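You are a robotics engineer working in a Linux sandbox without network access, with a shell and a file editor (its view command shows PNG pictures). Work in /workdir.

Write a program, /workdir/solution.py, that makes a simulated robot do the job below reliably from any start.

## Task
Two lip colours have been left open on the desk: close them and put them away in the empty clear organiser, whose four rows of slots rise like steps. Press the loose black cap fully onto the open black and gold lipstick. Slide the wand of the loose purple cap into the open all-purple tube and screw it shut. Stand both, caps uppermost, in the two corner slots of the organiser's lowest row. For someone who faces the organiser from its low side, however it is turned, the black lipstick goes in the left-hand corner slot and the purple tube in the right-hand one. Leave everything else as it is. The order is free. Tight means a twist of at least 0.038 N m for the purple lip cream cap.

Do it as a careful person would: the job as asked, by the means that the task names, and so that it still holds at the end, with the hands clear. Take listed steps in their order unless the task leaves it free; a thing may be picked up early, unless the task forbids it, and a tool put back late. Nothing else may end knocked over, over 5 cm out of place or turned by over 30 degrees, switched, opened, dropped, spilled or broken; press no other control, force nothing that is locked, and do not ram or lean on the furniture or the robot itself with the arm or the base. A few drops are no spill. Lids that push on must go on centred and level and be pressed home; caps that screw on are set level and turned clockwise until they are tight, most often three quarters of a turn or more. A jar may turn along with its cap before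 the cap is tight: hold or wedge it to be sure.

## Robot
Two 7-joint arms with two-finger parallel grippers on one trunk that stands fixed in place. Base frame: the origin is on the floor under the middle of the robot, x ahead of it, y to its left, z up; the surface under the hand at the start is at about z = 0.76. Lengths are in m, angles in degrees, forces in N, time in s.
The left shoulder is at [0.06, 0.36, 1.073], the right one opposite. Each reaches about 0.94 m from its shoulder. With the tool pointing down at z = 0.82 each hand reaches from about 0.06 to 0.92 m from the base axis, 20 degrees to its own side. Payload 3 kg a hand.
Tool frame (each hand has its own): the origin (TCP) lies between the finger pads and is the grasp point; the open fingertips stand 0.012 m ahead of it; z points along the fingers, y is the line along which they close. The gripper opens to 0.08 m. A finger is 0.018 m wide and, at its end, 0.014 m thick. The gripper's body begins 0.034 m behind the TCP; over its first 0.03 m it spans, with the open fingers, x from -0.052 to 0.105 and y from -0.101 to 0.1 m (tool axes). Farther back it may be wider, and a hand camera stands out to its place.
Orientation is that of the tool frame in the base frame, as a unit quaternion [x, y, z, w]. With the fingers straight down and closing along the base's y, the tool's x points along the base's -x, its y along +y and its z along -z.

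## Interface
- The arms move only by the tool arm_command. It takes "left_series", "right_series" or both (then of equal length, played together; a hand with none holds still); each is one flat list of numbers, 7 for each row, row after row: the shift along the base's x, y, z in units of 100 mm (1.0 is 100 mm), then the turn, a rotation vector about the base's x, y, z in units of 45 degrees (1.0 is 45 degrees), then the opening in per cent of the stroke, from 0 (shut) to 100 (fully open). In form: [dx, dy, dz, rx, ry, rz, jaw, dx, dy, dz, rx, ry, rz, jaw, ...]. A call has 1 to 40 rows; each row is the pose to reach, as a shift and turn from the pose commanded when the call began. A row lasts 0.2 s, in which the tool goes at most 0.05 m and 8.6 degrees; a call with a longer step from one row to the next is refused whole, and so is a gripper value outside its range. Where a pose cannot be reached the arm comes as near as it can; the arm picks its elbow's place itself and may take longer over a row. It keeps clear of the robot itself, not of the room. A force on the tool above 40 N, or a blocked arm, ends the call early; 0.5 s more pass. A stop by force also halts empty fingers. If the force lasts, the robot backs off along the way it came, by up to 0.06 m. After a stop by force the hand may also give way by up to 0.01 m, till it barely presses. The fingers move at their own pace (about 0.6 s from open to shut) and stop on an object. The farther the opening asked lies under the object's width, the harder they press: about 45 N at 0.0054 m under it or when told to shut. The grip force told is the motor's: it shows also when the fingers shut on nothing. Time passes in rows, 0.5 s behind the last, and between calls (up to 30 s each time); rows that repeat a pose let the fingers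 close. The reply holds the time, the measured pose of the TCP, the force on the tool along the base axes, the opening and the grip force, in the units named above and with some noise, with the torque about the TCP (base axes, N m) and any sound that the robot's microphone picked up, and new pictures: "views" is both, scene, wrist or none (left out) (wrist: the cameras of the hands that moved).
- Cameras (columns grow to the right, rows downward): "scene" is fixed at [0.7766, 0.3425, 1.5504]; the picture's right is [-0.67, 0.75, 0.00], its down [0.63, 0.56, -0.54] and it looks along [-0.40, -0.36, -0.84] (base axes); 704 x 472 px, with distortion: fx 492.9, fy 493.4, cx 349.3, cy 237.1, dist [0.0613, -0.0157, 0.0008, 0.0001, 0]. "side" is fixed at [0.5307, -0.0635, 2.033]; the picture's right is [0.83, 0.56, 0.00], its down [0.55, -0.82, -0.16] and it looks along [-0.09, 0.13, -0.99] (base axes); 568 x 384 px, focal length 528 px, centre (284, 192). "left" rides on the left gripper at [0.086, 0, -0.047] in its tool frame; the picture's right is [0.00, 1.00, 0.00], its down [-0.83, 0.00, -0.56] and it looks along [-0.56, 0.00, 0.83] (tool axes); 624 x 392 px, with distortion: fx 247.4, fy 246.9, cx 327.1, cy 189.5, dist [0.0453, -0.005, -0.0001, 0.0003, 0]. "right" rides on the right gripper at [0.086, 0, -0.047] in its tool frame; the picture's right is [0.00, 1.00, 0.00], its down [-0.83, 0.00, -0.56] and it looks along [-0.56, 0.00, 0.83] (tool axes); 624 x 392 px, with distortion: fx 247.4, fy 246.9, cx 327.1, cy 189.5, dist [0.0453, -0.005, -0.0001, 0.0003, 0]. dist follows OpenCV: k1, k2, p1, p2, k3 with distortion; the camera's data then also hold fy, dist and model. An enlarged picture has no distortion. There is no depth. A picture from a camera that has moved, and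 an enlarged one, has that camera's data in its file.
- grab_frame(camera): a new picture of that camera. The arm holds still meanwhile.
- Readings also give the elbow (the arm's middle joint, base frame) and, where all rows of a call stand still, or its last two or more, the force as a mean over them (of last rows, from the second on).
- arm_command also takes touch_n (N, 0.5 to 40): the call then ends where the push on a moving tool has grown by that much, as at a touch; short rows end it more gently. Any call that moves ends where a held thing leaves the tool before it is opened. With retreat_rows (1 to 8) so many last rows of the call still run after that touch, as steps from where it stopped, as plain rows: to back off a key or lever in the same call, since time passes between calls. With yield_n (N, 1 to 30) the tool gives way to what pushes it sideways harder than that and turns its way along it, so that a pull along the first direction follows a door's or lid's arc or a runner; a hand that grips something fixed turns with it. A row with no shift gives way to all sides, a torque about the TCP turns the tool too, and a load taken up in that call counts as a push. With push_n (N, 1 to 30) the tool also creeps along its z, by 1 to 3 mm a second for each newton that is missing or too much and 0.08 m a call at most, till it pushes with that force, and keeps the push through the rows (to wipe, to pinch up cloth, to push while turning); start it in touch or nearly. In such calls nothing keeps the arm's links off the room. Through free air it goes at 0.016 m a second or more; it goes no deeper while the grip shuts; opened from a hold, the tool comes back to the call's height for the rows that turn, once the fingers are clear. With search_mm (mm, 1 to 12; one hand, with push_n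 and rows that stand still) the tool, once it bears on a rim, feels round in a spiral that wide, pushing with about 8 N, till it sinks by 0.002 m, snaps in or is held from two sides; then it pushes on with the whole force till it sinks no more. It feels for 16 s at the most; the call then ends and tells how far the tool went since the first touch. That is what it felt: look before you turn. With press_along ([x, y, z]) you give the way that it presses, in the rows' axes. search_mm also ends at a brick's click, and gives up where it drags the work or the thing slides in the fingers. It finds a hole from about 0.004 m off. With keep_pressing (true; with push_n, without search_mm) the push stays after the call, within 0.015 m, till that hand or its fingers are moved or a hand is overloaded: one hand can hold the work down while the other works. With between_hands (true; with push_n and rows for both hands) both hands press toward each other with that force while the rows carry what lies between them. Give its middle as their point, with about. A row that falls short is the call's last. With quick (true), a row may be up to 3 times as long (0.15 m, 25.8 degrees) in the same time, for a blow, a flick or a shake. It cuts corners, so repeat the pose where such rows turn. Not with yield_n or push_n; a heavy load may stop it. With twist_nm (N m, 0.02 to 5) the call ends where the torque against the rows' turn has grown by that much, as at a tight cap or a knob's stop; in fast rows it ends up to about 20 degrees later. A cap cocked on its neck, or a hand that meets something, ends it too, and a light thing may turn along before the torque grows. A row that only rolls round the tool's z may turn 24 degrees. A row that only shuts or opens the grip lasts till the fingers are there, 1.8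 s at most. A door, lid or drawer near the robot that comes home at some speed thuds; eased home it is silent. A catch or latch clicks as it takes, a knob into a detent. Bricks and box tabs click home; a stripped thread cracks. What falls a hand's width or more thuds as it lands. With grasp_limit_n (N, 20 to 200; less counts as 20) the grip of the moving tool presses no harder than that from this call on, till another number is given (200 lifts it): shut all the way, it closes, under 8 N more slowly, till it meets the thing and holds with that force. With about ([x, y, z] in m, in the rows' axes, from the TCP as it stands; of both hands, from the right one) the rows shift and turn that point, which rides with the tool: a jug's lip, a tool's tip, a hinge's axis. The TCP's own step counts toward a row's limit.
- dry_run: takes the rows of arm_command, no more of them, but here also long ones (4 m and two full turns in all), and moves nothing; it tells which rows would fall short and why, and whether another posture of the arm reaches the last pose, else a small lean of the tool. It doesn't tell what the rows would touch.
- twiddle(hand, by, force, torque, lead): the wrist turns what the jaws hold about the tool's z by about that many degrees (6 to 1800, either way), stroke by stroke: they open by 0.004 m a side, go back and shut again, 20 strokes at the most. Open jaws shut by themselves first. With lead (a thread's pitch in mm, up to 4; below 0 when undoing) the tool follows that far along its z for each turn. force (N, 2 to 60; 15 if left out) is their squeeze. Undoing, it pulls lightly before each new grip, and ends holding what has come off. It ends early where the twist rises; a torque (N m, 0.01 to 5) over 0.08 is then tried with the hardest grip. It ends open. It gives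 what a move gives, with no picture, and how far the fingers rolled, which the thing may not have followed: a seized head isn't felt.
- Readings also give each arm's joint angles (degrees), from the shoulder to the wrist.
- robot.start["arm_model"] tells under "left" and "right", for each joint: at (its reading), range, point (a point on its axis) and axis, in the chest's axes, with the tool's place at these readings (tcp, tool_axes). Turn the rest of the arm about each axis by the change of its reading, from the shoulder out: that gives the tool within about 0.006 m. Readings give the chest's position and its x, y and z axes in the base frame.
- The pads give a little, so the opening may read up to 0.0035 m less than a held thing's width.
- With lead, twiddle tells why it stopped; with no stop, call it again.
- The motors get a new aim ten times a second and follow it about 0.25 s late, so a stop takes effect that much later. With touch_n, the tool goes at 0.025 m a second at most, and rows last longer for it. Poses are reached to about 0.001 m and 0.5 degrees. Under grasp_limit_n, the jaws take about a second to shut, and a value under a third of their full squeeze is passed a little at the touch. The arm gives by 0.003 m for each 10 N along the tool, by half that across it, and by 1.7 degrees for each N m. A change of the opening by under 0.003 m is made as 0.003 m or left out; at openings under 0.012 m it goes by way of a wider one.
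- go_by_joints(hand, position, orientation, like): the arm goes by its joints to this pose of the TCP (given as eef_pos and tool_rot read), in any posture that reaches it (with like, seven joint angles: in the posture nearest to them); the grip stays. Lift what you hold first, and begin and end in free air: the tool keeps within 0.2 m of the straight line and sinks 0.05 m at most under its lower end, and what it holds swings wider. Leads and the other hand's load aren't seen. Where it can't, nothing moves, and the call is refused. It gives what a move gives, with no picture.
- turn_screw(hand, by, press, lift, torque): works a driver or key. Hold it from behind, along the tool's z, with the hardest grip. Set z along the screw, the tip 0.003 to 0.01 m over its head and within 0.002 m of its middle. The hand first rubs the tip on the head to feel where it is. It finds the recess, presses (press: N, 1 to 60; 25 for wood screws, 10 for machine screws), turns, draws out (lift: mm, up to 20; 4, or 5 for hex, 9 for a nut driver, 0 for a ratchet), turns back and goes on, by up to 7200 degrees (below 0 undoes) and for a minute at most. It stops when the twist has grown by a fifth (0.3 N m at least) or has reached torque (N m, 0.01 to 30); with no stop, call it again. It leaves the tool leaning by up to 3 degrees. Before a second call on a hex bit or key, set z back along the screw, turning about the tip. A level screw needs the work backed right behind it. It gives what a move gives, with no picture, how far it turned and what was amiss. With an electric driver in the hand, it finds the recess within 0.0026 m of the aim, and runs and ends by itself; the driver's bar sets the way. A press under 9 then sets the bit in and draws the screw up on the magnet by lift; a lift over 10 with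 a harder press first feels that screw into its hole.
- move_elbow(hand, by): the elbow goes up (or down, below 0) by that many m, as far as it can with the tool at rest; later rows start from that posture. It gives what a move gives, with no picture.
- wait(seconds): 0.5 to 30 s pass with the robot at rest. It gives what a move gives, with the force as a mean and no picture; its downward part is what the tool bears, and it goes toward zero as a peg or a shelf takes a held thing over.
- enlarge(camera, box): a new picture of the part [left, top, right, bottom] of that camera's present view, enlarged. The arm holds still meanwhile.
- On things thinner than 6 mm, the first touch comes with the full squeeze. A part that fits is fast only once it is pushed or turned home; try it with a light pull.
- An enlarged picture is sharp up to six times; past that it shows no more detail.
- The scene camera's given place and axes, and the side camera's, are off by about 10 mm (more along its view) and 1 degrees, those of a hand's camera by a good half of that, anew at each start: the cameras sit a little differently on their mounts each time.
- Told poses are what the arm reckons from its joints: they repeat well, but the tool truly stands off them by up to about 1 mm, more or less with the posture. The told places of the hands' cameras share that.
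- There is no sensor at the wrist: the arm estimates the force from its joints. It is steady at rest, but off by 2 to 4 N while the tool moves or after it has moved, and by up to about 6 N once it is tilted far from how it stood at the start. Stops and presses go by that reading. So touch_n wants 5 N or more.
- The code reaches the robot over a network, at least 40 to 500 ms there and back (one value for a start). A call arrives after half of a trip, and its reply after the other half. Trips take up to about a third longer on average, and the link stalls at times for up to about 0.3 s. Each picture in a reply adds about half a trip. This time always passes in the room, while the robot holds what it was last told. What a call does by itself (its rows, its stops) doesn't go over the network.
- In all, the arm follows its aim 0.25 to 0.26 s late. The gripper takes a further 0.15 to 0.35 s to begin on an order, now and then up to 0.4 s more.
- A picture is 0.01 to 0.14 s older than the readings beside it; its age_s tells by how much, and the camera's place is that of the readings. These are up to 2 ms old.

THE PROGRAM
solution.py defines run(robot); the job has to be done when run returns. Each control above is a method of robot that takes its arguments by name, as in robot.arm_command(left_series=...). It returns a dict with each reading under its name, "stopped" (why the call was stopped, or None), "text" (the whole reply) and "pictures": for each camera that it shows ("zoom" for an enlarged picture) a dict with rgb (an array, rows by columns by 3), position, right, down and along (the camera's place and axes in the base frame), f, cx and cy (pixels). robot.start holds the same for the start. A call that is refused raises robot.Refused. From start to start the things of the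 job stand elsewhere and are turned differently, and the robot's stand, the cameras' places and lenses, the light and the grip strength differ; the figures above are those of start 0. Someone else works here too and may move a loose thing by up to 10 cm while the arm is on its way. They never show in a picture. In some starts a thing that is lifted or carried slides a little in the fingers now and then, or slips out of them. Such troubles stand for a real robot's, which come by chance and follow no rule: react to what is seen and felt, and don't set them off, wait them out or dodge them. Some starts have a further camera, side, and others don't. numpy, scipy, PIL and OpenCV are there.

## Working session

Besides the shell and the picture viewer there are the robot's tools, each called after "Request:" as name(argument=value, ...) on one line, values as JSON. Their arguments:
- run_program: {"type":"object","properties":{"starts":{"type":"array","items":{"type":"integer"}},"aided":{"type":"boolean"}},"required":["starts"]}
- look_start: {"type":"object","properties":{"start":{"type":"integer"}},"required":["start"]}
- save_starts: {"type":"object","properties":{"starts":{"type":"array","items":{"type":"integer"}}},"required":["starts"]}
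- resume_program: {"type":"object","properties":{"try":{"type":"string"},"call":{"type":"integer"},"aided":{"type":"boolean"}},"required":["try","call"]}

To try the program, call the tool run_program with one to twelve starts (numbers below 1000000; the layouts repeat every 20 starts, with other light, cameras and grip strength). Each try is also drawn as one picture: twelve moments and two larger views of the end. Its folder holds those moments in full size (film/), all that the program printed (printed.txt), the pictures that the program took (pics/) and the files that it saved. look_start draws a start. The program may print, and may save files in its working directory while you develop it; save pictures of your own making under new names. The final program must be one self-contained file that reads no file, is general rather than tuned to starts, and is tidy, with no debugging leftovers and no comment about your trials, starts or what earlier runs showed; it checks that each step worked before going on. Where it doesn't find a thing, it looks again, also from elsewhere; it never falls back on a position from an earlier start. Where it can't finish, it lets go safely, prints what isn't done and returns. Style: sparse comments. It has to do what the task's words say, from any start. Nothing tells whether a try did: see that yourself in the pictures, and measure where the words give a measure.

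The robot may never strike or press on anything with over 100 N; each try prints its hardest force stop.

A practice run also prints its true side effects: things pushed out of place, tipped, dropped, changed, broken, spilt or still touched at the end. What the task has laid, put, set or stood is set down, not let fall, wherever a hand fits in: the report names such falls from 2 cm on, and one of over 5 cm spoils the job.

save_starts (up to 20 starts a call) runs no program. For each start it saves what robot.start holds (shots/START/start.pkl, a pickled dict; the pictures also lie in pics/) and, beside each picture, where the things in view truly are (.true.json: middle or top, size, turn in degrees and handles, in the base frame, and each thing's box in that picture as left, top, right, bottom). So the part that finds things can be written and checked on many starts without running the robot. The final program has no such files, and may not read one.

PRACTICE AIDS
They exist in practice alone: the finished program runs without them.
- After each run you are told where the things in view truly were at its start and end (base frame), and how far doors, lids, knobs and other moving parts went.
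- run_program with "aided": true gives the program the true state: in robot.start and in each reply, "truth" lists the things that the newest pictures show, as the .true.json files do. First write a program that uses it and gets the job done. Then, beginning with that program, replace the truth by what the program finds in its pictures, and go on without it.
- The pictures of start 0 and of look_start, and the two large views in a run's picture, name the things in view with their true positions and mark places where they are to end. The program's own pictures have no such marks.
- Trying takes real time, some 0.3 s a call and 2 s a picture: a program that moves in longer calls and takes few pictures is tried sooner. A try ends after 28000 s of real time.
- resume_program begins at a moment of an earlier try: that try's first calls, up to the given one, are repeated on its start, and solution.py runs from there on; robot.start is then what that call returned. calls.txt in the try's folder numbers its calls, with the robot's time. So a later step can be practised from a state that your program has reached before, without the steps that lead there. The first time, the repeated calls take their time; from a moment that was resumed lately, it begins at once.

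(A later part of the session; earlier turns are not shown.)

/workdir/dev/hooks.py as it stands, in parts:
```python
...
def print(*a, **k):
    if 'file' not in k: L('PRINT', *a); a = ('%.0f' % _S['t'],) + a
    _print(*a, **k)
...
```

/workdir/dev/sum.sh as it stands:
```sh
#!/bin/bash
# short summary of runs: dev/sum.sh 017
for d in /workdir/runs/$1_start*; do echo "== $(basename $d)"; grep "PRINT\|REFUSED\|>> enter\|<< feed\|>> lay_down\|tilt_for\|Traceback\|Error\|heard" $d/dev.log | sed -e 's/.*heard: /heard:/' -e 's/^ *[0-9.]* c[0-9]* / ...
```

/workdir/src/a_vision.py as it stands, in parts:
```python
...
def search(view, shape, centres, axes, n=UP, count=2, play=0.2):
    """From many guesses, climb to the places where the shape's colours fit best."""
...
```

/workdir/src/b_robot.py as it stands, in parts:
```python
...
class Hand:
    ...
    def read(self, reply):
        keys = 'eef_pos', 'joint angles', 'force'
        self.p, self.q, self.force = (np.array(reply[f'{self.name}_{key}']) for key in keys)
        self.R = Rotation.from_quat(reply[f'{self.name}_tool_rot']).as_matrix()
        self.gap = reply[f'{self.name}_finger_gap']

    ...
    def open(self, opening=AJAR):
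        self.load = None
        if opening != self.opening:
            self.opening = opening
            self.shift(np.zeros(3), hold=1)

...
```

Request:
run_program(starts=[1837,1231,1635,322,625,2140,2241,2342,2443,2544,2645,2746], aided=true)

```text
start 1837: the program ran to its end; ended at 325 s after 268 calls; force stops 0; side effects: none; picture: runs/034_start1837/film.png
truly, at the start (base frame, m): black lipstick middle [0.457, 0.202, 0.773], turned 82.0 degrees; front row first slot top [0.653, 0.042, 0.763], turned -90.0 degrees; purple lip cream middle [0.487, -0.12, 0.768], turned -90.0 degrees; front row sixth slot top [0.652, -0.083, 0.763], turned -90.0 degrees; black lipstick cap middle [0.5, 0.18, 0.784], turned -90.0 degrees; black lipstick sleeve middle [0.457, 0.202, 0.8], turned to -0.0 degrees (shut 0.0, open 360.0); black lipstick bullet middle [0.457, 0.202, 0.799], slid to -0.0 (shut 0.0, open 0.011); highlighter middle [0.7, 0.226, 0.767], turned 87.0 degrees; highlighter middle [0.706, 0.2, 0.767], turned 82.0 degrees; highlighter middle [0.695, 0.252, 0.767], turned 92.0 degrees; pink highlighter cap middle [0.746, 0.223, 0.767], turned 87.0 degrees; yellow highlighter cap middle [0.751, 0.193, 0.767], turned 82.0 degrees; green highlighter cap middle [0.74, 0.253, 0.767], turned 92.0 degrees; sponge middle [0.62, 0.37, 0.773]; clear lipstick organiser middle [0.69, -0.02, 0.791], turned -90.0 degrees; purple lip cream cap middle [0.457, -0.22, 0.768], turned -90.0 degrees
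truly, at the end (base frame, m): black lipstick middle [0.653, 0.042, 0.776], turned 83.0 degrees; front row first slot top [0.653, 0.042, 0.763], turned -90.0 degrees; purple lip cream middle [0.653, -0.083, 0.8], turned 41.0 degrees; front row sixth slot top [0.652, -0.083, 0.763], turned -90.0 degrees; sponge middle [0.62, 0.37, 0.773]; highlighter middle [0.695, 0.252, 0.767], turned 92.0 degrees; pink-cap lip gloss cap middle [0.734, -0.34, 0.767], turned 86.0 degrees; flower-cap lip gloss cap middle [0.7, -0.427, 0.767], turned 15.0 degrees; highlighter middle [0.7, 0.226, 0.767], turned 87.0 degrees; frosted-cap lip tint cap middle [0.753, -0.358, 0.769], turned 86.0 degrees; pale pink lemon-print lip gloss cap middle [0.691, -0.486, 0.769], turned 76.0 degrees; short pink black-cap lip gloss cap middle [0.747, -0.323, 0.768], turned 83.0 degrees; highlighter middle [0.706, 0.2, 0.767], turned 82.0 degrees; flower-cap lip gloss middle [0.706, -0.449, 0.767], turned 15.0 degrees; coral and pink lip tint middle [0.72, -0.435, 0.768], turned -161.0 degrees; purple lip cream cap middle [0.653, -0.083, 0.821], turned -16.0 degrees
truly, parts that move: black lipstick sleeve turns from 0 (shut) to 360 (open) degrees: -0 at the start, -0 to -0 on the way, 0 at the end; black lipstick bullet slides from 0 (shut) to 11 (open) mm: -0 at the start, -0 to -0 on the way, 0 at the end; white earphone case lid turns from 0 (shut) to 115 (open) degrees: -0 at the start, -0 to -0 on the way, -0 at the end
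325 Both are closed and stand in their slots.

start 1231: the program ran to its end; ended at 378 s after 255 calls; force stops 0; side effects: none; picture: runs/034_start1231/film.png
truly, at the start (base frame, m): black lipstick middle [0.439, 0.253, 0.773], turned 173.0 degrees; front row first slot top [0.653, 0.093, 0.763], turned -90.0 degrees; purple lip cream middle [0.487, -0.07, 0.768], turned -90.0 degrees; front row sixth slot top [0.653, -0.032, 0.763], turned -90.0 degrees; black lipstick sleeve middle [0.439, 0.253, 0.8], turned to -0.0 degrees (shut 0.0, open 360.0); black lipstick bullet middle [0.439, 0.253, 0.799], slid to -0.0 (shut 0.0, open 0.011); black lipstick cap middle [0.5, 0.23, 0.784], turned -90.0 degrees; pink-cap lip gloss cap middle [0.734, -0.29, 0.767], turned 86.0 degrees; short pink black-cap lip gloss cap middle [0.748, -0.272, 0.768], turned 83.0 degrees; frosted-cap lip tint cap middle [0.753, -0.308, 0.769], turned 86.0 degrees; long red black-cap lip gloss cap middle [0.765, -0.258, 0.768], turned 83.0 degrees; crusted white lip tint cap middle [0.761, -0.234, 0.766], turned 82.0 degrees; crusted cream lip oil cap middle [0.759, -0.215, 0.768], turned 81.0 degrees; flower-cap lip gloss cap middle [0.7, -0.377, 0.767], turned 16.0 degrees; pink-cap lip gloss middle [0.762, -0.292, 0.767], turned 86.0 degrees; short pink black-cap lip gloss middle [0.772, -0.275, 0.768], turned 83.0 degrees
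truly, at the end (base frame, m): black lipstick middle [0.653, 0.093, 0.776], turned 173.0 degrees; front row first slot top [0.653, 0.092, 0.763], turned -90.0 degrees; purple lip cream middle [0.653, -0.032, 0.8], turned 51.0 degrees; front row sixth slot top [0.653, -0.033, 0.763], turned -90.0 degrees; sponge middle [0.62, 0.42, 0.773]; highlighter middle [0.694, 0.302, 0.767], turned 92.0 degrees; flower-cap lip gloss cap middle [0.7, -0.377, 0.767], turned 16.0 degrees; highlighter middle [0.7, 0.276, 0.767], turned 87.0 degrees; pale pink lemon-print lip gloss cap middle [0.691, -0.436, 0.769], turned 76.0 degrees; pink-cap lip gloss cap middle [0.734, -0.29, 0.767], turned 86.0 degrees; highlighter middle [0.706, 0.25, 0.767], turned 82.0 degrees; flower-cap lip gloss middle [0.706, -0.398, 0.767], turned 16.0 degrees; coral and pink lip tint middle [0.72, -0.385, 0.768], turned -161.0 degrees; frosted-cap lip tint cap middle [0.753, -0.308, 0.769], turned 86.0 degrees; pale pink lemon-print lip gloss middle [0.711, -0.441, 0.769], turned 76.0 degrees; short pink black-cap lip gloss cap middle [0.748, -0.272, 0.768], turned 83.0 degrees
truly, parts that move: black lipstick sleeve turns from 0 (shut) to 360 (open) degrees: -0 at the start, -0 to -0 on the way, -0 at the end; black lipstick bullet slides from 0 (shut) to 11 (open) mm: -0 at the start, -0 to -0 on the way, -0 at the end; white earphone case lid turns from 0 (shut) to 115 (open) degrees: -0 at the start, -0 to -0 on the way, -0 at the end
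377 Both are closed and stand in their slots.

start 1635: the program ran to its end; ended at 479 s after 330 calls; force stops 0; side effects: none; picture: runs/034_start1635/film.png
truly, at the start (base frame, m): black lipstick middle [0.566, 0.187, 0.773], turned -34.0 degrees; front row first slot top [0.653, 0.142, 0.763], turned -90.0 degrees; purple lip cream middle [0.487, -0.02, 0.768], turned -90.0 degrees; front row sixth slot top [0.653, 0.017, 0.763], turned -90.0 degrees; black lipstick cap middle [0.5, 0.28, 0.784], turned -90.0 degrees; purple lip cream cap middle [0.457, -0.12, 0.768], turned -90.0 degrees; black lipstick sleeve middle [0.566, 0.187, 0.8], turned to -0.0 degrees (shut 0.0, open 360.0); black lipstick bullet middle [0.566, 0.187, 0.799], slid to -0.0 (shut 0.0, open 0.011); pink-cap lip gloss cap middle [0.734, -0.24, 0.767], turned 86.0 degrees; short pink black-cap lip gloss cap middle [0.748, -0.223, 0.768], turned 83.0 degrees; frosted-cap lip tint cap middle [0.753, -0.258, 0.769], turned 86.0 degrees; crusted white lip tint cap middle [0.761, -0.184, 0.766], turned 82.0 degrees; flower-cap lip gloss cap middle [0.7, -0.327, 0.767], turned 15.0 degrees; crusted cream lip oil cap middle [0.759, -0.165, 0.768], turned 81.0 degrees; long red black-cap lip gloss cap middle [0.765, -0.208, 0.768], turned 83.0 degrees; highlighter middle [0.7, 0.326, 0.767], turned 87.0 degrees
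truly, at the end (base frame, m): black lipstick middle [0.653, 0.142, 0.776], turned -33.0 degrees; front row first slot top [0.653, 0.142, 0.763], turned -90.0 degrees; purple lip cream middle [0.652, 0.017, 0.8], turned -176.0 degrees; front row sixth slot top [0.653, 0.017, 0.763], turned -90.0 degrees; sponge middle [0.62, 0.47, 0.773]; highlighter middle [0.695, 0.352, 0.767], turned 92.0 degrees; pale pink lemon-print lip gloss cap middle [0.691, -0.386, 0.769], turned 76.0 degrees; highlighter middle [0.7, 0.326, 0.767], turned 87.0 degrees; flower-cap lip gloss cap middle [0.7, -0.327, 0.767], turned 15.0 degrees; highlighter middle [0.706, 0.3, 0.767], turned 82.0 degrees; flower-cap lip gloss middle [0.706, -0.349, 0.767], turned 15.0 degrees; black lipstick cap middle [0.653, 0.142, 0.808], turned -89.0 degrees; coral and pink lip tint middle [0.72, -0.335, 0.768], turned -161.0 degrees; black lipstick sleeve middle [0.653, 0.142, 0.803], turned to 0.5 degrees (shut 0.0, open 360.0); black lipstick bullet middle [0.653, 0.142, 0.802], slid to 0.0 (shut 0.0, open 0.011); pale pink lemon-print lip gloss middle [0.711, -0.391, 0.769], turned 76.0 degrees
truly, parts that move: black lipstick sleeve turns from 0 (shut) to 360 (open) degrees: -0 at the start, -0 to 0.6 on the way, 0.5 at the end; black lipstick bullet slides from 0 (shut) to 11 (open) mm: -0 at the start, -0 to -0 on the way, 0 at the end; white earphone case lid turns from 0 (shut) to 115 (open) degrees: -0 at the start, -0 to -0 on the way, -0 at the end
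190 purple lip cream: the open tube slipped out of the right hand
219 purple lip cream: the open tube slipped out of the right hand
260 purple lip cream: the open tube slipped out of the right hand
479 Both are closed and stand in their slots.

start 322: the program ran to its end; ended at 349 s after 282 calls; force stops 0; side effects: none; picture: runs/034_start322/film.png
truly, at the start (base frame, m): black lipstick middle [0.613, 0.146, 0.773], turned 16.0 degrees; front row first slot top [0.703, 0.143, 0.763], turned -90.0 degrees; purple lip cream middle [0.537, -0.02, 0.768], turned -90.0 degrees; front row sixth slot top [0.703, 0.018, 0.763], turned -90.0 degrees; black lipstick cap middle [0.55, 0.28, 0.784], turned -90.0 degrees; black lipstick sleeve middle [0.613, 0.146, 0.8], turned to -0.0 degrees (shut 0.0, open 360.0); black lipstick bullet middle [0.613, 0.146, 0.799], slid to -0.0 (shut 0.0, open 0.011); pink-cap lip gloss cap middle [0.784, -0.24, 0.767], turned 86.0 degrees; purple lip cream cap middle [0.507, -0.12, 0.768], turned -90.0 degrees; short pink black-cap lip gloss cap middle [0.798, -0.222, 0.768], turned 83.0 degrees; frosted-cap lip tint cap middle [0.803, -0.258, 0.769], turned 86.0 degrees; crusted white lip tint cap middle [0.811, -0.184, 0.766], turned 82.0 degrees; long red black-cap lip gloss cap middle [0.815, -0.208, 0.768], turned 83.0 degrees; flower-cap lip gloss cap middle [0.75, -0.327, 0.767], turned 16.0 degrees; crusted cream lip oil cap middle [0.809, -0.165, 0.768], turned 81.0 degrees; pink-cap lip gloss middle [0.812, -0.242, 0.767], turned 86.0 degrees
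truly, at the end (base frame, m): black lipstick middle [0.702, 0.143, 0.776], turned 16.0 degrees; front row first slot top [0.703, 0.142, 0.763], turned -90.0 degrees; purple lip cream middle [0.702, 0.018, 0.8], turned 1.0 degrees; front row sixth slot top [0.703, 0.017, 0.763], turned -90.0 degrees; sponge middle [0.67, 0.47, 0.773]; highlighter middle [0.744, 0.352, 0.767], turned 92.0 degrees; pale pink lemon-print lip gloss cap middle [0.741, -0.386, 0.769], turned 76.0 degrees; highlighter middle [0.75, 0.326, 0.767], turned 87.0 degrees; flower-cap lip gloss cap middle [0.75, -0.327, 0.767], turned 16.0 degrees; highlighter middle [0.756, 0.3, 0.767], turned 82.0 degrees; black lipstick cap middle [0.702, 0.143, 0.808], turned -91.0 degrees; black lipstick sleeve middle [0.702, 0.143, 0.803], turned to -0.0 degrees (shut 0.0, open 360.0); flower-cap lip gloss middle [0.756, -0.348, 0.767], turned 16.0 degrees; coral and pink lip tint middle [0.77, -0.335, 0.768], turned -161.0 degrees; pale pink lemon-print lip gloss middle [0.761, -0.391, 0.769], turned 76.0 degrees; pink-cap lip gloss cap middle [0.784, -0.24, 0.767], turned 86.0 degrees
truly, parts that move: black lipstick sleeve turns from 0 (shut) to 360 (open) degrees: -0 at the start, -0 to -0 on the way, -0 at the end; black lipstick bullet slides from 0 (shut) to 11 (open) mm: -0 at the start, -0 to -0 on the way, -0 at the end; white earphone case lid turns from 0 (shut) to 115 (open) degrees: -0 at the start, -0 to -0 on the way, -0 at the end; top left drawer unit drawer slides from 0 (shut) to 485 (open) mm: -0 at the start, -0 to -0 on the way, -0 at the end
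163 purple lip cream: the open tube is not where it was
349 Both are closed and stand in their slots.

start 625: the program ran to its end; ended at 392 s after 305 calls; force stops 0; side effects: none; picture: runs/034_start625/film.png
truly, at the start (base frame, m): black lipstick middle [0.404, 0.213, 0.773], turned 80.0 degrees; front row first slot top [0.653, 0.142, 0.763], turned -90.0 degrees; purple lip cream middle [0.487, -0.02, 0.768], turned -90.0 degrees; front row sixth slot top [0.653, 0.017, 0.763], turned -90.0 degrees; black lipstick cap middle [0.5, 0.28, 0.784], turned -90.0 degrees; black lipstick sleeve middle [0.404, 0.213, 0.8], turned to -0.0 degrees (shut 0.0, open 360.0); black lipstick bullet middle [0.404, 0.213, 0.799], slid to -0.0 (shut 0.0, open 0.011); purple lip cream cap middle [0.457, -0.12, 0.768], turned -90.0 degrees; clear lipstick organiser middle [0.69, 0.08, 0.791], turned -90.0 degrees; crusted cream lip oil cap middle [0.759, -0.165, 0.768], turned 81.0 degrees; pink-cap lip gloss cap middle [0.734, -0.24, 0.767], turned 86.0 degrees; crusted white lip tint cap middle [0.761, -0.184, 0.766], turned 82.0 degrees; sponge middle [0.62, 0.47, 0.773]; short pink black-cap lip gloss cap middle [0.748, -0.223, 0.768], turned 83.0 degrees; long red black-cap lip gloss cap middle [0.765, -0.208, 0.768], turned 83.0 degrees; frosted-cap lip tint cap middle [0.753, -0.258, 0.769], turned 86.0 degrees
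truly, at the end (base frame, m): black lipstick middle [0.653, 0.142, 0.776], turned 79.0 degrees; front row first slot top [0.653, 0.142, 0.763], turned -90.0 degrees; purple lip cream middle [0.651, 0.017, 0.8], turned -39.0 degrees; front row sixth slot top [0.653, 0.017, 0.763], turned -90.0 degrees; sponge middle [0.62, 0.47, 0.773]; highlighter middle [0.695, 0.352, 0.767], turned 92.0 degrees; pale pink lemon-print lip gloss cap middle [0.691, -0.386, 0.769], turned 76.0 degrees; highlighter middle [0.7, 0.326, 0.767], turned 87.0 degrees; flower-cap lip gloss cap middle [0.7, -0.327, 0.767], turned 15.0 degrees; highlighter middle [0.706, 0.3, 0.767], turned 82.0 degrees; flower-cap lip gloss middle [0.706, -0.349, 0.767], turned 15.0 degrees; black lipstick cap middle [0.653, 0.142, 0.808], turned -90.0 degrees; coral and pink lip tint middle [0.72, -0.335, 0.768], turned -161.0 degrees; black lipstick sleeve middle [0.653, 0.142, 0.803], turned to -0.0 degrees (shut 0.0, open 360.0); black lipstick bullet middle [0.653, 0.142, 0.802], slid to -0.0 (shut 0.0, open 0.011); pale pink lemon-print lip gloss middle [0.711, -0.391, 0.769], turned 76.0 degrees
truly, parts that move: black lipstick sleeve turns from 0 (shut) to 360 (open) degrees: -0 at the start, -0 to -0 on the way, -0 at the end; black lipstick bullet slides from 0 (shut) to 11 (open) mm: -0 at the start, -0 to -0 on the way, -0 at the end; white earphone case lid turns from 0 (shut) to 115 (open) degrees: -0 at the start, -0 to -0 on the way, -0 at the end
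145 purple lip cream: the open tube is not where it was
210 purple lip cream: the open tube slipped out of the right hand
392 Both are closed and stand in their slots.

start 2140: the program ran to its end; ended at 352 s after 285 calls; force stops 0; side effects: none; picture: runs/034_start2140/film.png
truly, at the start (base frame, m): black lipstick middle [0.602, 0.287, 0.773], turned 72.0 degrees; front row first slot top [0.653, 0.092, 0.763], turned -90.0 degrees; purple lip cream middle [0.487, -0.07, 0.768], turned -90.0 degrees; front row sixth slot top [0.652, -0.033, 0.763], turned -90.0 degrees; black lipstick cap middle [0.5, 0.23, 0.784], turned -90.0 degrees; black lipstick sleeve middle [0.602, 0.287, 0.8], turned to -0.0 degrees (shut 0.0, open 360.0); sponge middle [0.62, 0.42, 0.773]; crusted cream lip oil cap middle [0.759, -0.215, 0.768], turned 81.0 degrees; crusted white lip tint cap middle [0.761, -0.234, 0.766], turned 82.0 degrees; highlighter middle [0.695, 0.302, 0.767], turned 92.0 degrees; highlighter middle [0.7, 0.276, 0.767], turned 87.0 degrees; long red black-cap lip gloss cap middle [0.765, -0.258, 0.768], turned 83.0 degrees; short pink black-cap lip gloss cap middle [0.747, -0.273, 0.768], turned 83.0 degrees; pink-cap lip gloss cap middle [0.734, -0.29, 0.767], turned 86.0 degrees; clear lipstick organiser middle [0.69, 0.03, 0.791], turned -90.0 degrees; highlighter middle [0.706, 0.25, 0.767], turned 82.0 degrees
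truly, at the end (base frame, m): black lipstick middle [0.652, 0.092, 0.776], turned 72.0 degrees; front row first slot top [0.653, 0.092, 0.763], turned -90.0 degrees; purple lip cream middle [0.653, -0.033, 0.8], turned 99.0 degrees; front row sixth slot top [0.653, -0.033, 0.763], turned -90.0 degrees; sponge middle [0.62, 0.42, 0.773]; highlighter middle [0.695, 0.302, 0.767], turned 92.0 degrees; flower-cap lip gloss cap middle [0.7, -0.377, 0.767], turned 15.0 degrees; highlighter middle [0.7, 0.276, 0.767], turned 87.0 degrees; pale pink lemon-print lip gloss cap middle [0.691, -0.436, 0.769], turned 76.0 degrees; pink-cap lip gloss cap middle [0.734, -0.29, 0.767], turned 86.0 degrees; highlighter middle [0.706, 0.25, 0.767], turned 82.0 degrees; flower-cap lip gloss middle [0.706, -0.399, 0.767], turned 15.0 degrees; coral and pink lip tint middle [0.72, -0.385, 0.768], turned -161.0 degrees; frosted-cap lip tint cap middle [0.753, -0.308, 0.769], turned 86.0 degrees; pale pink lemon-print lip gloss middle [0.711, -0.441, 0.769], turned 76.0 degrees; short pink black-cap lip gloss cap middle [0.747, -0.273, 0.768], turned 83.0 degrees
truly, parts that move: black lipstick sleeve turns from 0 (shut) to 360 (open) degrees: -0 at the start, -0 to -0 on the way, 0 at the end; black lipstick bullet slides from 0 (shut) to 11 (open) mm: -0 at the start, -0 to -0 on the way, 0 at the end; white earphone case lid turns from 0 (shut) to 115 (open) degrees: -0 at the start, -0 to -0 on the way, -0 at the end
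177 purple lip cream: the open tube slipped out of the right hand
352 Both are closed and stand in their slots.

start 2241: the program ran to its end; ended at 368 s after 247 calls; force stops 0; side effects: none; picture: runs/034_start2241/film.png
truly, at the start (base frame, m): black lipstick middle [0.548, 0.164, 0.773], turned -66.0 degrees; front row first slot top [0.603, 0.042, 0.763], turned -90.0 degrees; purple lip cream middle [0.437, -0.12, 0.768], turned -90.0 degrees; front row sixth slot top [0.602, -0.083, 0.763], turned -90.0 degrees; highlighter middle [0.645, 0.252, 0.767], turned 92.0 degrees; highlighter middle [0.65, 0.226, 0.767], turned 87.0 degrees; green highlighter cap middle [0.69, 0.253, 0.767], turned 92.0 degrees; black lipstick sleeve middle [0.548, 0.164, 0.8], turned to -0.0 degrees (shut 0.0, open 360.0); highlighter middle [0.656, 0.2, 0.767], turned 82.0 degrees; black lipstick bullet middle [0.548, 0.164, 0.799], slid to -0.0 (shut 0.0, open 0.011); pink highlighter cap middle [0.696, 0.223, 0.767], turned 87.0 degrees; sponge middle [0.57, 0.37, 0.773]; yellow highlighter cap middle [0.701, 0.193, 0.767], turned 82.0 degrees; small white dish middle [0.73, 0.37, 0.775], turned -90.0 degrees; white earphone case lid middle [0.8, 0.175, 0.781], turned to -0.0 degrees (shut 0.0, open 115.0); black lipstick cap middle [0.45, 0.18, 0.784], turned -90.0 degrees
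truly, at the end (base frame, m): black lipstick middle [0.602, 0.042, 0.776], turned -67.0 degrees; front row first slot top [0.603, 0.042, 0.763], turned -90.0 degrees; purple lip cream middle [0.603, -0.083, 0.8], turned 43.0 degrees; front row sixth slot top [0.603, -0.083, 0.763], turned -90.0 degrees; sponge middle [0.57, 0.37, 0.773]; pink-cap lip gloss cap middle [0.684, -0.34, 0.767], turned 86.0 degrees; highlighter middle [0.645, 0.252, 0.767], turned 92.0 degrees; flower-cap lip gloss cap middle [0.65, -0.427, 0.767], turned 15.0 degrees; highlighter middle [0.65, 0.226, 0.767], turned 87.0 degrees; frosted-cap lip tint cap middle [0.703, -0.358, 0.769], turned 86.0 degrees; short pink black-cap lip gloss cap middle [0.697, -0.323, 0.768], turned 83.0 degrees; coral and pink lip tint middle [0.67, -0.435, 0.768], turned -161.0 degrees; long red black-cap lip gloss cap middle [0.715, -0.308, 0.768], turned 83.0 degrees; pale pink lemon-print lip gloss cap middle [0.641, -0.486, 0.769], turned 76.0 degrees; highlighter middle [0.656, 0.2, 0.767], turned 82.0 degrees; flower-cap lip gloss middle [0.656, -0.449, 0.767], turned 15.0 degrees
truly, parts that move: black lipstick sleeve turns from 0 (shut) to 360 (open) degrees: -0 at the start, -0 to -0 on the way, -0 at the end; black lipstick bullet slides from 0 (shut) to 11 (open) mm: -0 at the start, -0 to -0 on the way, -0 at the end; white earphone case lid turns from 0 (shut) to 115 (open) degrees: -0 at the start, -0 to -0 on the way, -0 at the end
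368 Both are closed and stand in their slots.

start 2342: the program ran to its end; ended at 434 s after 271 calls; force stops 0; side effects: none; picture: runs/034_start2342/film.png
truly, at the start (base frame, m): black lipstick middle [0.613, 0.146, 0.773], turned 16.0 degrees; front row first slot top [0.703, 0.143, 0.763], turned -90.0 degrees; purple lip cream middle [0.537, -0.02, 0.768], turned -90.0 degrees; front row sixth slot top [0.703, 0.018, 0.763], turned -90.0 degrees; pink-cap lip gloss cap middle [0.784, -0.24, 0.767], turned 86.0 degrees; short pink black-cap lip gloss cap middle [0.798, -0.222, 0.768], turned 83.0 degrees; crusted white lip tint cap middle [0.811, -0.184, 0.766], turned 82.0 degrees; long red black-cap lip gloss cap middle [0.815, -0.208, 0.768], turned 83.0 degrees; frosted-cap lip tint cap middle [0.803, -0.258, 0.769], turned 86.0 degrees; crusted cream lip oil cap middle [0.809, -0.165, 0.768], turned 81.0 degrees; flower-cap lip gloss cap middle [0.75, -0.327, 0.767], turned 16.0 degrees; pink-cap lip gloss middle [0.812, -0.242, 0.767], turned 86.0 degrees; short pink black-cap lip gloss middle [0.822, -0.225, 0.768], turned 83.0 degrees; crusted cream lip oil middle [0.833, -0.169, 0.768], turned 81.0 degrees; black lipstick cap middle [0.55, 0.28, 0.784], turned -90.0 degrees; crusted white lip tint middle [0.837, -0.188, 0.766], turned 82.0 degrees
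truly, at the end (base frame, m): black lipstick middle [0.703, 0.143, 0.776], turned 16.0 degrees; front row first slot top [0.703, 0.142, 0.763], turned -90.0 degrees; purple lip cream middle [0.703, 0.018, 0.8], turned 44.0 degrees; front row sixth slot top [0.703, 0.017, 0.763], turned -90.0 degrees; sponge middle [0.67, 0.47, 0.773]; highlighter middle [0.744, 0.352, 0.767], turned 92.0 degrees; pale pink lemon-print lip gloss cap middle [0.741, -0.386, 0.769], turned 76.0 degrees; highlighter middle [0.75, 0.326, 0.767], turned 87.0 degrees; flower-cap lip gloss cap middle [0.75, -0.327, 0.767], turned 16.0 degrees; highlighter middle [0.756, 0.3, 0.767], turned 82.0 degrees; black lipstick cap middle [0.703, 0.143, 0.808], turned -90.0 degrees; black lipstick sleeve middle [0.703, 0.143, 0.803], turned to -0.0 degrees (shut 0.0, open 360.0); flower-cap lip gloss middle [0.756, -0.348, 0.767], turned 16.0 degrees; coral and pink lip tint middle [0.77, -0.335, 0.768], turned -161.0 degrees; pale pink lemon-print lip gloss middle [0.761, -0.391, 0.769], turned 76.0 degrees; pink-cap lip gloss cap middle [0.784, -0.24, 0.767], turned 86.0 degrees
truly, parts that move: black lipstick sleeve turns from 0 (shut) to 360 (open) degrees: -0 at the start, -0 to -0 on the way, -0 at the end; black lipstick bullet slides from 0 (shut) to 11 (open) mm: -0 at the start, -0 to -0 on the way, -0 at the end; white earphone case lid turns from 0 (shut) to 115 (open) degrees: -0 at the start, -0 to -0 on the way, -0 at the end
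433 Both are closed and stand in their slots.

start 2443: the program ran to its end; ended at 452 s after 353 calls; force stops 0; side effects: none; picture: runs/034_start2443/film.png
truly, at the start (base frame, m): black lipstick middle [0.664, 0.184, 0.773], turned 132.0 degrees; front row first slot top [0.703, 0.092, 0.763], turned -90.0 degrees; purple lip cream middle [0.537, -0.07, 0.768], turned -90.0 degrees; front row sixth slot top [0.702, -0.033, 0.763], turned -90.0 degrees; black lipstick sleeve middle [0.664, 0.184, 0.8], turned to -0.0 degrees (shut 0.0, open 360.0); black lipstick bullet middle [0.664, 0.184, 0.799], slid to -0.0 (shut 0.0, open 0.011); black lipstick cap middle [0.55, 0.23, 0.784], turned -90.0 degrees; purple lip cream cap middle [0.507, -0.17, 0.768], turned -90.0 degrees; highlighter middle [0.745, 0.302, 0.767], turned 92.0 degrees; highlighter middle [0.75, 0.276, 0.767], turned 87.0 degrees; highlighter middle [0.756, 0.25, 0.767], turned 82.0 degrees; sponge middle [0.67, 0.42, 0.773]; green highlighter cap middle [0.79, 0.303, 0.767], turned 92.0 degrees; pink highlighter cap middle [0.796, 0.273, 0.767], turned 87.0 degrees; yellow highlighter cap middle [0.801, 0.243, 0.767], turned 82.0 degrees; clear lipstick organiser middle [0.74, 0.03, 0.791], turned -90.0 degrees
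truly, at the end (base frame, m): black lipstick middle [0.702, 0.093, 0.776], turned 133.0 degrees; front row first slot top [0.703, 0.092, 0.763], turned -90.0 degrees; purple lip cream middle [0.702, -0.033, 0.8], turned 44.0 degrees; front row sixth slot top [0.702, -0.033, 0.763], turned -90.0 degrees; sponge middle [0.67, 0.42, 0.773]; highlighter middle [0.745, 0.302, 0.767], turned 92.0 degrees; flower-cap lip gloss cap middle [0.75, -0.377, 0.767], turned 15.0 degrees; highlighter middle [0.75, 0.276, 0.767], turned 87.0 degrees; pale pink lemon-print lip gloss cap middle [0.741, -0.436, 0.769], turned 76.0 degrees; pink-cap lip gloss cap middle [0.784, -0.29, 0.767], turned 86.0 degrees; highlighter middle [0.756, 0.25, 0.767], turned 82.0 degrees; flower-cap lip gloss middle [0.756, -0.399, 0.767], turned 15.0 degrees; coral and pink lip tint middle [0.77, -0.385, 0.768], turned -161.0 degrees; frosted-cap lip tint cap middle [0.803, -0.308, 0.769], turned 86.0 degrees; pale pink lemon-print lip gloss middle [0.761, -0.441, 0.769], turned 76.0 degrees; short pink black-cap lip gloss cap middle [0.797, -0.273, 0.768], turned 83.0 degrees
truly, parts that move: black lipstick sleeve turns from 0 (shut) to 360 (open) degrees: -0 at the start, -0 to -0 on the way, -0 at the end; black lipstick bullet slides from 0 (shut) to 11 (open) mm: -0 at the start, -0 to -0 on the way, -0 at the end; white earphone case lid turns from 0 (shut) to 115 (open) degrees: -0 at the start, -0 to -0 on the way, -0 at the end; top left drawer unit drawer slides from 0 (shut) to 485 (open) mm: -0 at the start, -0 to -0 on the way, -0 at the end
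140 purple lip cream: the purple cap slipped out of the left hand
195 purple lip cream: the purple cap had to be moved to a free place first
215 purple lip cream: the purple cap slipped out of the right hand
452 Both are closed and stand in their slots.

start 2544: the program ran to its end; ended at 309 s after 255 calls; force stops 0; side effects: none; picture: runs/034_start2544/film.png
truly, at the start (base frame, m): black lipstick middle [0.593, 0.252, 0.773], turned 131.0 degrees; front row first slot top [0.703, 0.092, 0.763], turned -90.0 degrees; purple lip cream middle [0.537, -0.07, 0.768], turned -90.0 degrees; front row sixth slot top [0.702, -0.033, 0.763], turned -90.0 degrees; black lipstick sleeve middle [0.593, 0.252, 0.8], turned to -0.0 degrees (shut 0.0, open 360.0); black lipstick bullet middle [0.593, 0.252, 0.799], slid to -0.0 (shut 0.0, open 0.011); black lipstick cap middle [0.55, 0.23, 0.784], turned -90.0 degrees; purple lip cream cap middle [0.507, -0.17, 0.768], turned -90.0 degrees; highlighter middle [0.756, 0.25, 0.767], turned 82.0 degrees; highlighter middle [0.75, 0.276, 0.767], turned 87.0 degrees; highlighter middle [0.745, 0.302, 0.767], turned 92.0 degrees; sponge middle [0.67, 0.42, 0.773]; pink highlighter cap middle [0.796, 0.273, 0.767], turned 87.0 degrees; yellow highlighter cap middle [0.801, 0.243, 0.767], turned 82.0 degrees; green highlighter cap middle [0.79, 0.303, 0.767], turned 92.0 degrees; clear lipstick organiser middle [0.74, 0.03, 0.791], turned -90.0 degrees
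truly, at the end (base frame, m): black lipstick middle [0.703, 0.093, 0.776], turned 130.0 degrees; front row first slot top [0.703, 0.092, 0.763], turned -90.0 degrees; purple lip cream middle [0.702, -0.033, 0.8], turned 40.0 degrees; front row sixth slot top [0.703, -0.033, 0.763], turned -90.0 degrees; sponge middle [0.67, 0.42, 0.773]; highlighter middle [0.745, 0.302, 0.767], turned 92.0 degrees; flower-cap lip gloss cap middle [0.75, -0.377, 0.767], turned 15.0 degrees; highlighter middle [0.75, 0.276, 0.767], turned 87.0 degrees; pale pink lemon-print lip gloss cap middle [0.741, -0.436, 0.769], turned 76.0 degrees; pink-cap lip gloss cap middle [0.784, -0.29, 0.767], turned 86.0 degrees; highlighter middle [0.756, 0.25, 0.767], turned 82.0 degrees; flower-cap lip gloss middle [0.756, -0.399, 0.767], turned 15.0 degrees; coral and pink lip tint middle [0.77, -0.385, 0.768], turned -161.0 degrees; frosted-cap lip tint cap middle [0.803, -0.308, 0.769], turned 86.0 degrees; pale pink lemon-print lip gloss middle [0.761, -0.441, 0.769], turned 76.0 degrees; short pink black-cap lip gloss cap middle [0.797, -0.273, 0.768], turned 83.0 degrees
truly, parts that move: black lipstick sleeve turns from 0 (shut) to 360 (open) degrees: -0 at the start, -0 to -0 on the way, -0 at the end; black lipstick bullet slides from 0 (shut) to 11 (open) mm: -0 at the start, -0 to -0 on the way, -0 at the end; white earphone case lid turns from 0 (shut) to 115 (open) degrees: -0 at the start, -0 to -0 on the way, -0 at the end
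309 Both are closed and stand in their slots.

start 2645: the program ran to its end; ended at 380 s after 271 calls; force stops 0; side effects: none; picture: runs/034_start2645/film.png
truly, at the start (base frame, m): black lipstick middle [0.404, 0.213, 0.773], turned 80.0 degrees; front row first slot top [0.653, 0.142, 0.763], turned -90.0 degrees; purple lip cream middle [0.487, -0.02, 0.768], turned -90.0 degrees; front row sixth slot top [0.653, 0.017, 0.763], turned -90.0 degrees; purple lip cream cap middle [0.457, -0.12, 0.768], turned -90.0 degrees; black lipstick sleeve middle [0.404, 0.213, 0.8], turned to -0.0 degrees (shut 0.0, open 360.0); black lipstick bullet middle [0.404, 0.213, 0.799], slid to -0.0 (shut 0.0, open 0.011); black lipstick cap middle [0.5, 0.28, 0.784], turned -90.0 degrees; clear lipstick organiser middle [0.69, 0.08, 0.791], turned -90.0 degrees; pink-cap lip gloss cap middle [0.734, -0.24, 0.767], turned 86.0 degrees; crusted cream lip oil cap middle [0.759, -0.165, 0.768], turned 81.0 degrees; crusted white lip tint cap middle [0.761, -0.184, 0.766], turned 82.0 degrees; short pink black-cap lip gloss cap middle [0.748, -0.223, 0.768], turned 83.0 degrees; long red black-cap lip gloss cap middle [0.765, -0.208, 0.768], turned 83.0 degrees; frosted-cap lip tint cap middle [0.753, -0.258, 0.769], turned 86.0 degrees; highlighter middle [0.706, 0.3, 0.767], turned 82.0 degrees
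truly, at the end (base frame, m): black lipstick middle [0.652, 0.142, 0.776], turned 80.0 degrees; front row first slot top [0.653, 0.142, 0.763], turned -90.0 degrees; purple lip cream middle [0.652, 0.016, 0.8], turned 82.0 degrees; front row sixth slot top [0.653, 0.017, 0.763], turned -90.0 degrees; sponge middle [0.62, 0.47, 0.773]; highlighter middle [0.695, 0.352, 0.767], turned 92.0 degrees; pale pink lemon-print lip gloss cap middle [0.691, -0.386, 0.769], turned 76.0 degrees; highlighter middle [0.7, 0.326, 0.767], turned 87.0 degrees; flower-cap lip gloss cap middle [0.7, -0.327, 0.767], turned 15.0 degrees; highlighter middle [0.706, 0.3, 0.767], turned 82.0 degrees; flower-cap lip gloss middle [0.706, -0.349, 0.767], turned 15.0 degrees; black lipstick cap middle [0.652, 0.142, 0.808], turned -90.0 degrees; coral and pink lip tint middle [0.72, -0.335, 0.768], turned -161.0 degrees; black lipstick sleeve middle [0.652, 0.142, 0.803], turned to -0.0 degrees (shut 0.0, open 360.0); black lipstick bullet middle [0.652, 0.142, 0.802], slid to -0.0 (shut 0.0, open 0.011); pale pink lemon-print lip gloss middle [0.711, -0.391, 0.769], turned 76.0 degrees
truly, parts that move: black lipstick sleeve turns from 0 (shut) to 360 (open) degrees: -0 at the start, -0 to -0 on the way, -0 at the end; black lipstick bullet slides from 0 (shut) to 11 (open) mm: -0 at the start, -0 to -0 on the way, -0 at the end; white earphone case lid turns from 0 (shut) to 115 (open) degrees: -0 at the start, -0 to -0 on the way, -0 at the end
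171 purple lip cream: the open tube is not where it was
380 Both are closed and stand in their slots.

start 2746: the program ran to its end; ended at 337 s after 251 calls; force stops 0; side effects: none; picture: runs/034_start2746/film.png
truly, at the start (base frame, m): black lipstick middle [0.349, 0.114, 0.773], turned -45.0 degrees; front row first slot top [0.603, 0.092, 0.763], turned -90.0 degrees; purple lip cream middle [0.437, -0.07, 0.768], turned -90.0 degrees; front row sixth slot top [0.602, -0.033, 0.763], turned -90.0 degrees; black lipstick cap middle [0.45, 0.23, 0.784], turned -90.0 degrees; highlighter middle [0.645, 0.302, 0.767], turned 92.0 degrees; highlighter middle [0.65, 0.276, 0.767], turned 87.0 degrees; highlighter middle [0.656, 0.25, 0.767], turned 82.0 degrees; sponge middle [0.57, 0.42, 0.773]; green highlighter cap middle [0.69, 0.303, 0.767], turned 92.0 degrees; pink highlighter cap middle [0.696, 0.273, 0.767], turned 87.0 degrees; yellow highlighter cap middle [0.701, 0.243, 0.767], turned 82.0 degrees; black lipstick sleeve middle [0.349, 0.114, 0.8], turned to -0.0 degrees (shut 0.0, open 360.0); purple lip cream cap middle [0.407, -0.17, 0.768], turned -90.0 degrees; crusted cream lip oil cap middle [0.709, -0.215, 0.768], turned 81.0 degrees; pink-cap lip gloss cap middle [0.684, -0.29, 0.767], turned 86.0 degrees
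truly, at the end (base frame, m): black lipstick middle [0.602, 0.092, 0.776], turned -45.0 degrees; front row first slot top [0.603, 0.092, 0.763], turned -90.0 degrees; purple lip cream middle [0.602, -0.033, 0.8], turned 54.0 degrees; front row sixth slot top [0.603, -0.033, 0.763], turned -90.0 degrees; sponge middle [0.57, 0.42, 0.773]; highlighter middle [0.645, 0.302, 0.767], turned 92.0 degrees; flower-cap lip gloss cap middle [0.65, -0.377, 0.767], turned 15.0 degrees; highlighter middle [0.65, 0.276, 0.767], turned 87.0 degrees; pink-cap lip gloss cap middle [0.684, -0.29, 0.767], turned 86.0 degrees; pale pink lemon-print lip gloss cap middle [0.641, -0.436, 0.769], turned 76.0 degrees; highlighter middle [0.656, 0.25, 0.767], turned 82.0 degrees; flower-cap lip gloss middle [0.656, -0.399, 0.767], turned 15.0 degrees; frosted-cap lip tint cap middle [0.703, -0.308, 0.769], turned 86.0 degrees; coral and pink lip tint middle [0.67, -0.385, 0.768], turned -161.0 degrees; short pink black-cap lip gloss cap middle [0.697, -0.273, 0.768], turned 83.0 degrees; pale pink lemon-print lip gloss middle [0.661, -0.441, 0.769], turned 76.0 degrees
truly, parts that move: black lipstick sleeve turns from 0 (shut) to 360 (open) degrees: -0 at the start, -0 to -0 on the way, -0 at the end; black lipstick bullet slides from 0 (shut) to 11 (open) mm: -0 at the start, -0 to -0 on the way, -0 at the end; white earphone case lid turns from 0 (shut) to 115 (open) degrees: -0 at the start, -0 to -0 on the way, -0 at the end
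337 Both are closed and stand in their slots.
```

```bash
cd /workdir && python3 - <<'E'
import re,glob,collections,numpy as np
Q=collections.defaultdict(list)
for log in sorted(glob.glob('runs/03[0234]_*/dev.log')):
    lines=open(log).read().split('\n'); who=None
    for i,l in enumerate(lines):
        m=re.search(r'look (\d+) (\w) (\w+)',l)
        if m: who=(m[3],m[2]); n=m[1]
        if '  best ' in l and who and who[0] in('refresh','check_load','measure'):
            bad=any('PRINT' in x and 'Both' not in x for x in lines[i+1:i+3])
            for k,b in enumerate(re.finditer(r'([a-z ]+) p\[.*?q(-?[\d.]+)/([\d.]+)',l.split('best')[1])):
                if b[1].strip()=='organiser' and not l.rstrip().count(' '):continue
                if not bad and not (b[1].strip()=='organiser' and '  best ' in lines[i-1]): Q[(who[0],b[1].strip())].append((round(float(b[2])*float(b[3]),2),log[5:-8],n))
for k,v in sorted(Q.items()):
    v.sort(); print(k,len(v),'median',v[len(v)//2][0],v[:3])
M=np.array([[float(x) for x in re.search(r'MOUNT \w+ \[(.*?)\]',l)[1].split()] for f in glob.glob('runs/03*/dev.log') for l in open(f) if 'MOUNT' in l])
print(M.std(0),M.min(0),M.max(0))
E
dev/sum.sh 034 | cut -c1-330 | sed 's/PRINT purple lip cream: //g'
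```

```text
('check_load', 'black cap') 31 median 0.9 [(0.64, '034_start1635', '12'), (0.65, '034_start2645', '13'), (0.67, '030_start423', '12')]
('check_load', 'closed lipstick') 30 median 0.88 [(0.63, '033_start15', '27'), (0.63, '034_start1635', '14'), (0.67, '034_start2645', '15')]
('check_load', 'closed tube') 38 median 0.8 [(0.48, '034_start2645', '40'), (0.61, '034_start1635', '55'), (0.63, '034_start1231', '36')]
('check_load', 'open tube') 30 median 0.73 [(0.45, '030_start423', '24'), (0.45, '030_start524', '33'), (0.45, '034_start2544', '25')]
('check_load', 'purple cap') 63 median 0.57 [(0.3, '033_start6', '41'), (0.33, '030_start524', '28'), (0.37, '033_start11', '117')]
('measure', 'black cap') 37 median 0.87 [(0.62, '030_start423', '13'), (0.62, '034_start1635', '13'), (0.65, '034_start2645', '14')]
('measure', 'closed tube') 30 median 0.76 [(0.61, '032_start1231', '146'), (0.69, '034_start2140', '39'), (0.69, '034_start322', '46')]
('measure', 'open lipstick') 35 median 0.7 [(0.6, '034_start2241', '15'), (0.61, '033_start12', '27'), (0.61, '033_start6', '32')]
('measure', 'open tube') 100 median 0.65 [(0.35, '030_start726', '32'), (0.38, '033_start11', '131'), (0.39, '034_start2342', '39')]
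('measure', 'purple cap') 133 median 0.72 [(0.61, '030_start928', '27'), (0.61, '033_start6', '43'), (0.63, '030_start827', '36')]
('refresh', 'black cap') 105 median 0.99 [(0.0, '032_start1231', '151'), (0.52, '032_start1231', '189'), (0.58, '032_start1231', '188')]
('refresh', 'closed lipstick') 57 median 0.84 [(0.63, '030_start827', '43'), (0.66, '034_start2140', '44'), (0.7, '032_start1837', '120')]
('refresh', 'closed tube') 59 median 0.71 [(0.58, '030_start625', '51'), (0.58, '033_start11', '136'), (0.59, '030_start928', '36')]
('refresh', 'open lipstick') 37 median 0.7 [(0.49, '033_start6', '11'), (0.51, '033_start6', '25'), (0.56, '033_start15', '10')]
('refresh', 'open tube') 83 median 0.73 [(0.65, '030_start625', '36'), (0.65, '030_start928', '22'), (0.66, '030_start423', '23')]
('refresh', 'organiser') 98 median 0.98 [(0.9, '030_start524', '50'), (0.9, '030_start726', '44'), (0.9, '033_start11', '187')]
('refresh', 'purple cap') 110 median 0.85 [(0.2, '033_start1', '30'), (0.23, '033_start11', '112'), (0.36, '032_start1837', '116')]
[4.48199453 3.81442984 5.79197235] [ -6.4  -5.3 -11.9] [10.8  7.7 12.9]
== 034_start1231
E F heard:snap T F T E F E F T << tilt_for 0 F T PRINT Both are closed and stand in their slots. 

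== 034_start1635
E F heard:snap T F T the open tube slipped out of the right hand the open tube slipped out of the right hand heard:thud stopped in row 4 (right hand): the held thing left the tool; the commanded pose is now the measured one the open tube slipped out of the r

== 034_start1837
E T T F heard:snap T F T E F E F T << tilt_for 0 F T PRINT Both are closed and stand in their slots. 

== 034_start2140
E T F heard:snap T F T heard:thud stopped (right hand): the held thing left the tool; the commanded pose is now the measured one the open tube slipped out of the right hand E F E F T << tilt_for 0 F T PRINT Both are closed and stand in their slots. 

== 034_start2241
E F heard:snap T F T E F E F T << tilt_for 0 F T PRINT Both are closed and stand in their slots. 

== 034_start2342
E F heard:snap T F T E F E F T << tilt_for 0 F T PRINT Both are closed and stand in their slots. 

== 034_start2443
E F heard:snap T F T heard:thud stopped in row 12 (left hand): the held thing left the tool; the commanded pose is now the measured one the purple cap slipped out of the left hand >> lay_down left F the purple cap had to be moved to a free place first heard:thud stopped in row 4 (r

== 034_start2544
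E F heard:snap T F T E F E F T << tilt_for 0 F T PRINT Both are closed and stand in their slots. 

== 034_start2645
E F heard:snap T F T the open tube is not where it was E F E F T << tilt_for 0 F T PRINT Both are closed and stand in their slots. 

== 034_start2746
E F heard:snap T F T E F E F T << tilt_for 0 F T PRINT Both are closed and stand in their slots. 

== 034_start322
E F heard:snap T F T the open tube is not where it was E F E F T << tilt_for 0 F T PRINT Both are closed and stand in their slots. 

== 034_start625
E F heard:snap T F T the open tube is not where it was >> lay_down right heard:thud stopped (right hand): the held thing left the tool; the commanded pose is now the measured one the open tube slipped out of the right hand E F E F T << tilt_for 0 F T PRINT Both are closed and stand
```

```bash
cd /workdir && python3 - <<'E'
import cv2,numpy as np
ims=[cv2.imread(f'runs/{r}/v/{n:03d}.jpg')[:392,:624] for r,n in (('033_start6',41),('030_start524',28),('033_start11',117),('030_start726',32),('030_start423',24),('034_start1837',13))]
cv2.imwrite('pics/a.png',cv2.resize(np.vstack([np.hstack(ims[:3]),np.hstack(ims[3:])]),None,fx=.8,fy=.8,interpolation=cv2.INTER_AREA))
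E
awk '/>> enter/{f=1} /press/{f=0} f' runs/034_start1837/dev.log | head -32 | cut -c1-150
```

```text
  44.8 c46 >> enter   
  44.8 c46 >> line_up   
  46.2 c47    . 2 l [457.8 202.3 873.4] g 0.0195 Fl [-1.5, 0.0, 0.2] Fr [-0.4, -0.6, 0.3] j7 22.8 move<settle<line_up<enter
  46.2 c48   truth black lipstick cap ([0.458, 0.202, 0.861], -90.0, 1)
  46.2 c48 look 14 l measure
  46.2 c48   best black cap p[457.8 202.4 836.9] a[0.008, -0.002, 1.0] q0.87/1.00 open lipstick p[457.3 201.8 759.1] a[0.005, 0.001, 1.0] q0.81/0.86 o
  48.0 c49    . 4 l [457.3 201.2 851.9] g 0.0195 Fl [-0.7, 0.5, 0.3] Fr [-0.1, -0.8, 0.3] j7 23.4 move<settle<enter<join
  48.8 c50    . 1 l [457.3 201.1 850.9] g 0.0195 Fl [-0.3, 0.0, 0.3] Fr [0.0, -0.8, 0.1] j7 23.5 feed<enter<join
  49.5 c51    . 1 l [457.9 202.4 849.9] g 0.0195 Fl [-1.7, -0.1, 0.8] Fr [0.1, -0.9, 0.0] j7 23.4 feed<enter<join
  50.3 c52    . 1 l [458.4 201.7 849.6] g 0.0195 Fl [-0.8, 0.4, 2.6] Fr [0.0, -0.8, 0.1] j7 23.6 feed<enter<join
  51.1 c53    . 1 l [457.6 201.8 849.4] g 0.0195 Fl [-0.7, 1.1, 3.4] Fr [-0.1, -0.8, 0.2] j7 23.5 feed<enter<join
  51.9 c54    . 1 l [457.9 201.7 849.3] g 0.0195 Fl [-1.2, 1.4, 6.2] Fr [0.0, -0.8, 0.3] j7 23.6 feed<enter<join
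  52.6 c55    . 1 l [457.9 201.7 849.4] g 0.0195 Fl [-0.7, 1.2, 3.8] Fr [-0.1, -0.8, 0.1] j7 23.6 feed<enter<join
  52.6 c55 << feed True
  52.6 c55 >> line_up   
  54.0 c56    . 4 l [456.9 202.4 870.9] g 0.0195 Fl [-0.4, 0.2, -2.0] Fr [0.6, -0.3, 0.1] j7 22.9 move<settle<line_up<enter
  55.0 c57    . 2 l [458.2 201.9 871.7] g 0.0195 Fl [-1.2, 0.2, -1.2] Fr [0.4, 0.0, 0.1] j7 22.1 move<settle<line_up<enter
  55.0 c58   truth black lipstick ([0.457, 0.202, 0.773], 83.0, 0)
  55.0 c58   truth black lipstick cap ([0.458, 0.202, 0.859], -90.0, 0)
  55.0 c58 look 15 l measure
  55.0 c58   best black cap p[458.3 201.7 835. ] a[0.004, 0.006, 1.0] q0.86/1.00 open lipstick p[458.  201.5 758.6] a[0.004, 0.001, 1.0] q0.80/0.88 ot
  56.5 c59    . 3 l [457.4 201.5 851.7] g 0.0195 Fl [-1.2, 1.3, 1.3] Fr [0.6, -0.4, 0.6] j7 25.0 move<settle<enter<join
  57.3 c60    . 1 l [457.2 201.6 850.8] g 0.0195 Fl [-0.9, 1.0, 0.8] Fr [0.6, -0.5, 0.6] j7 25.1 feed<enter<join
  58.1 c61    . 1 l [458.3 201.2 850.4] g 0.0195 Fl [-2.1, 1.0, 0.9] Fr [0.5, -0.4, 0.7] j7 25.1 feed<enter<join
  58.9 c62    . 1 l [458.1 201.3 849.6] g 0.0195 Fl [-1.8, 0.2, 1.5] Fr [0.7, -0.5, 0.5] j7 25.2 feed<enter<join
  59.6 c63    . 1 l [458.2 201.2 849.6] g 0.0195 Fl [-2.0, 0.4, 3.7] Fr [0.6, -0.4, 0.6] j7 25.2 feed<enter<join
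  60.4 c64    . 1 l [458.3 201.1 849.5] g 0.0195 Fl [-2.3, 0.5, 5.9] Fr [0.7, -0.4, 0.5] j7 25.2 feed<enter<join
  61.2 c65    . 1 l [458.4 201.  849.5] g 0.0195 Fl [-1.8, 0.6, 3.6] Fr [0.8, -0.5, 0.5] j7 25.2 feed<enter<join
  61.2 c65 << feed True
  61.2 c65 >> line_up   
  62.6 c66    . 4 l [457.7 202.3 871.1] g 0.0195 Fl [-1.1, 0.9, -1.0] Fr [0.9, -0.2, 0.3] j7 22.0 move<settle<line_up<enter
  63.5 c67    . 2 l [457.8 201.3 871.2] g 0.0195 Fl [-1.2, 0.5, -0.9] Fr [0.9, -0.1, 0.1] j7 22.2 move<settle<line_up<enter
```

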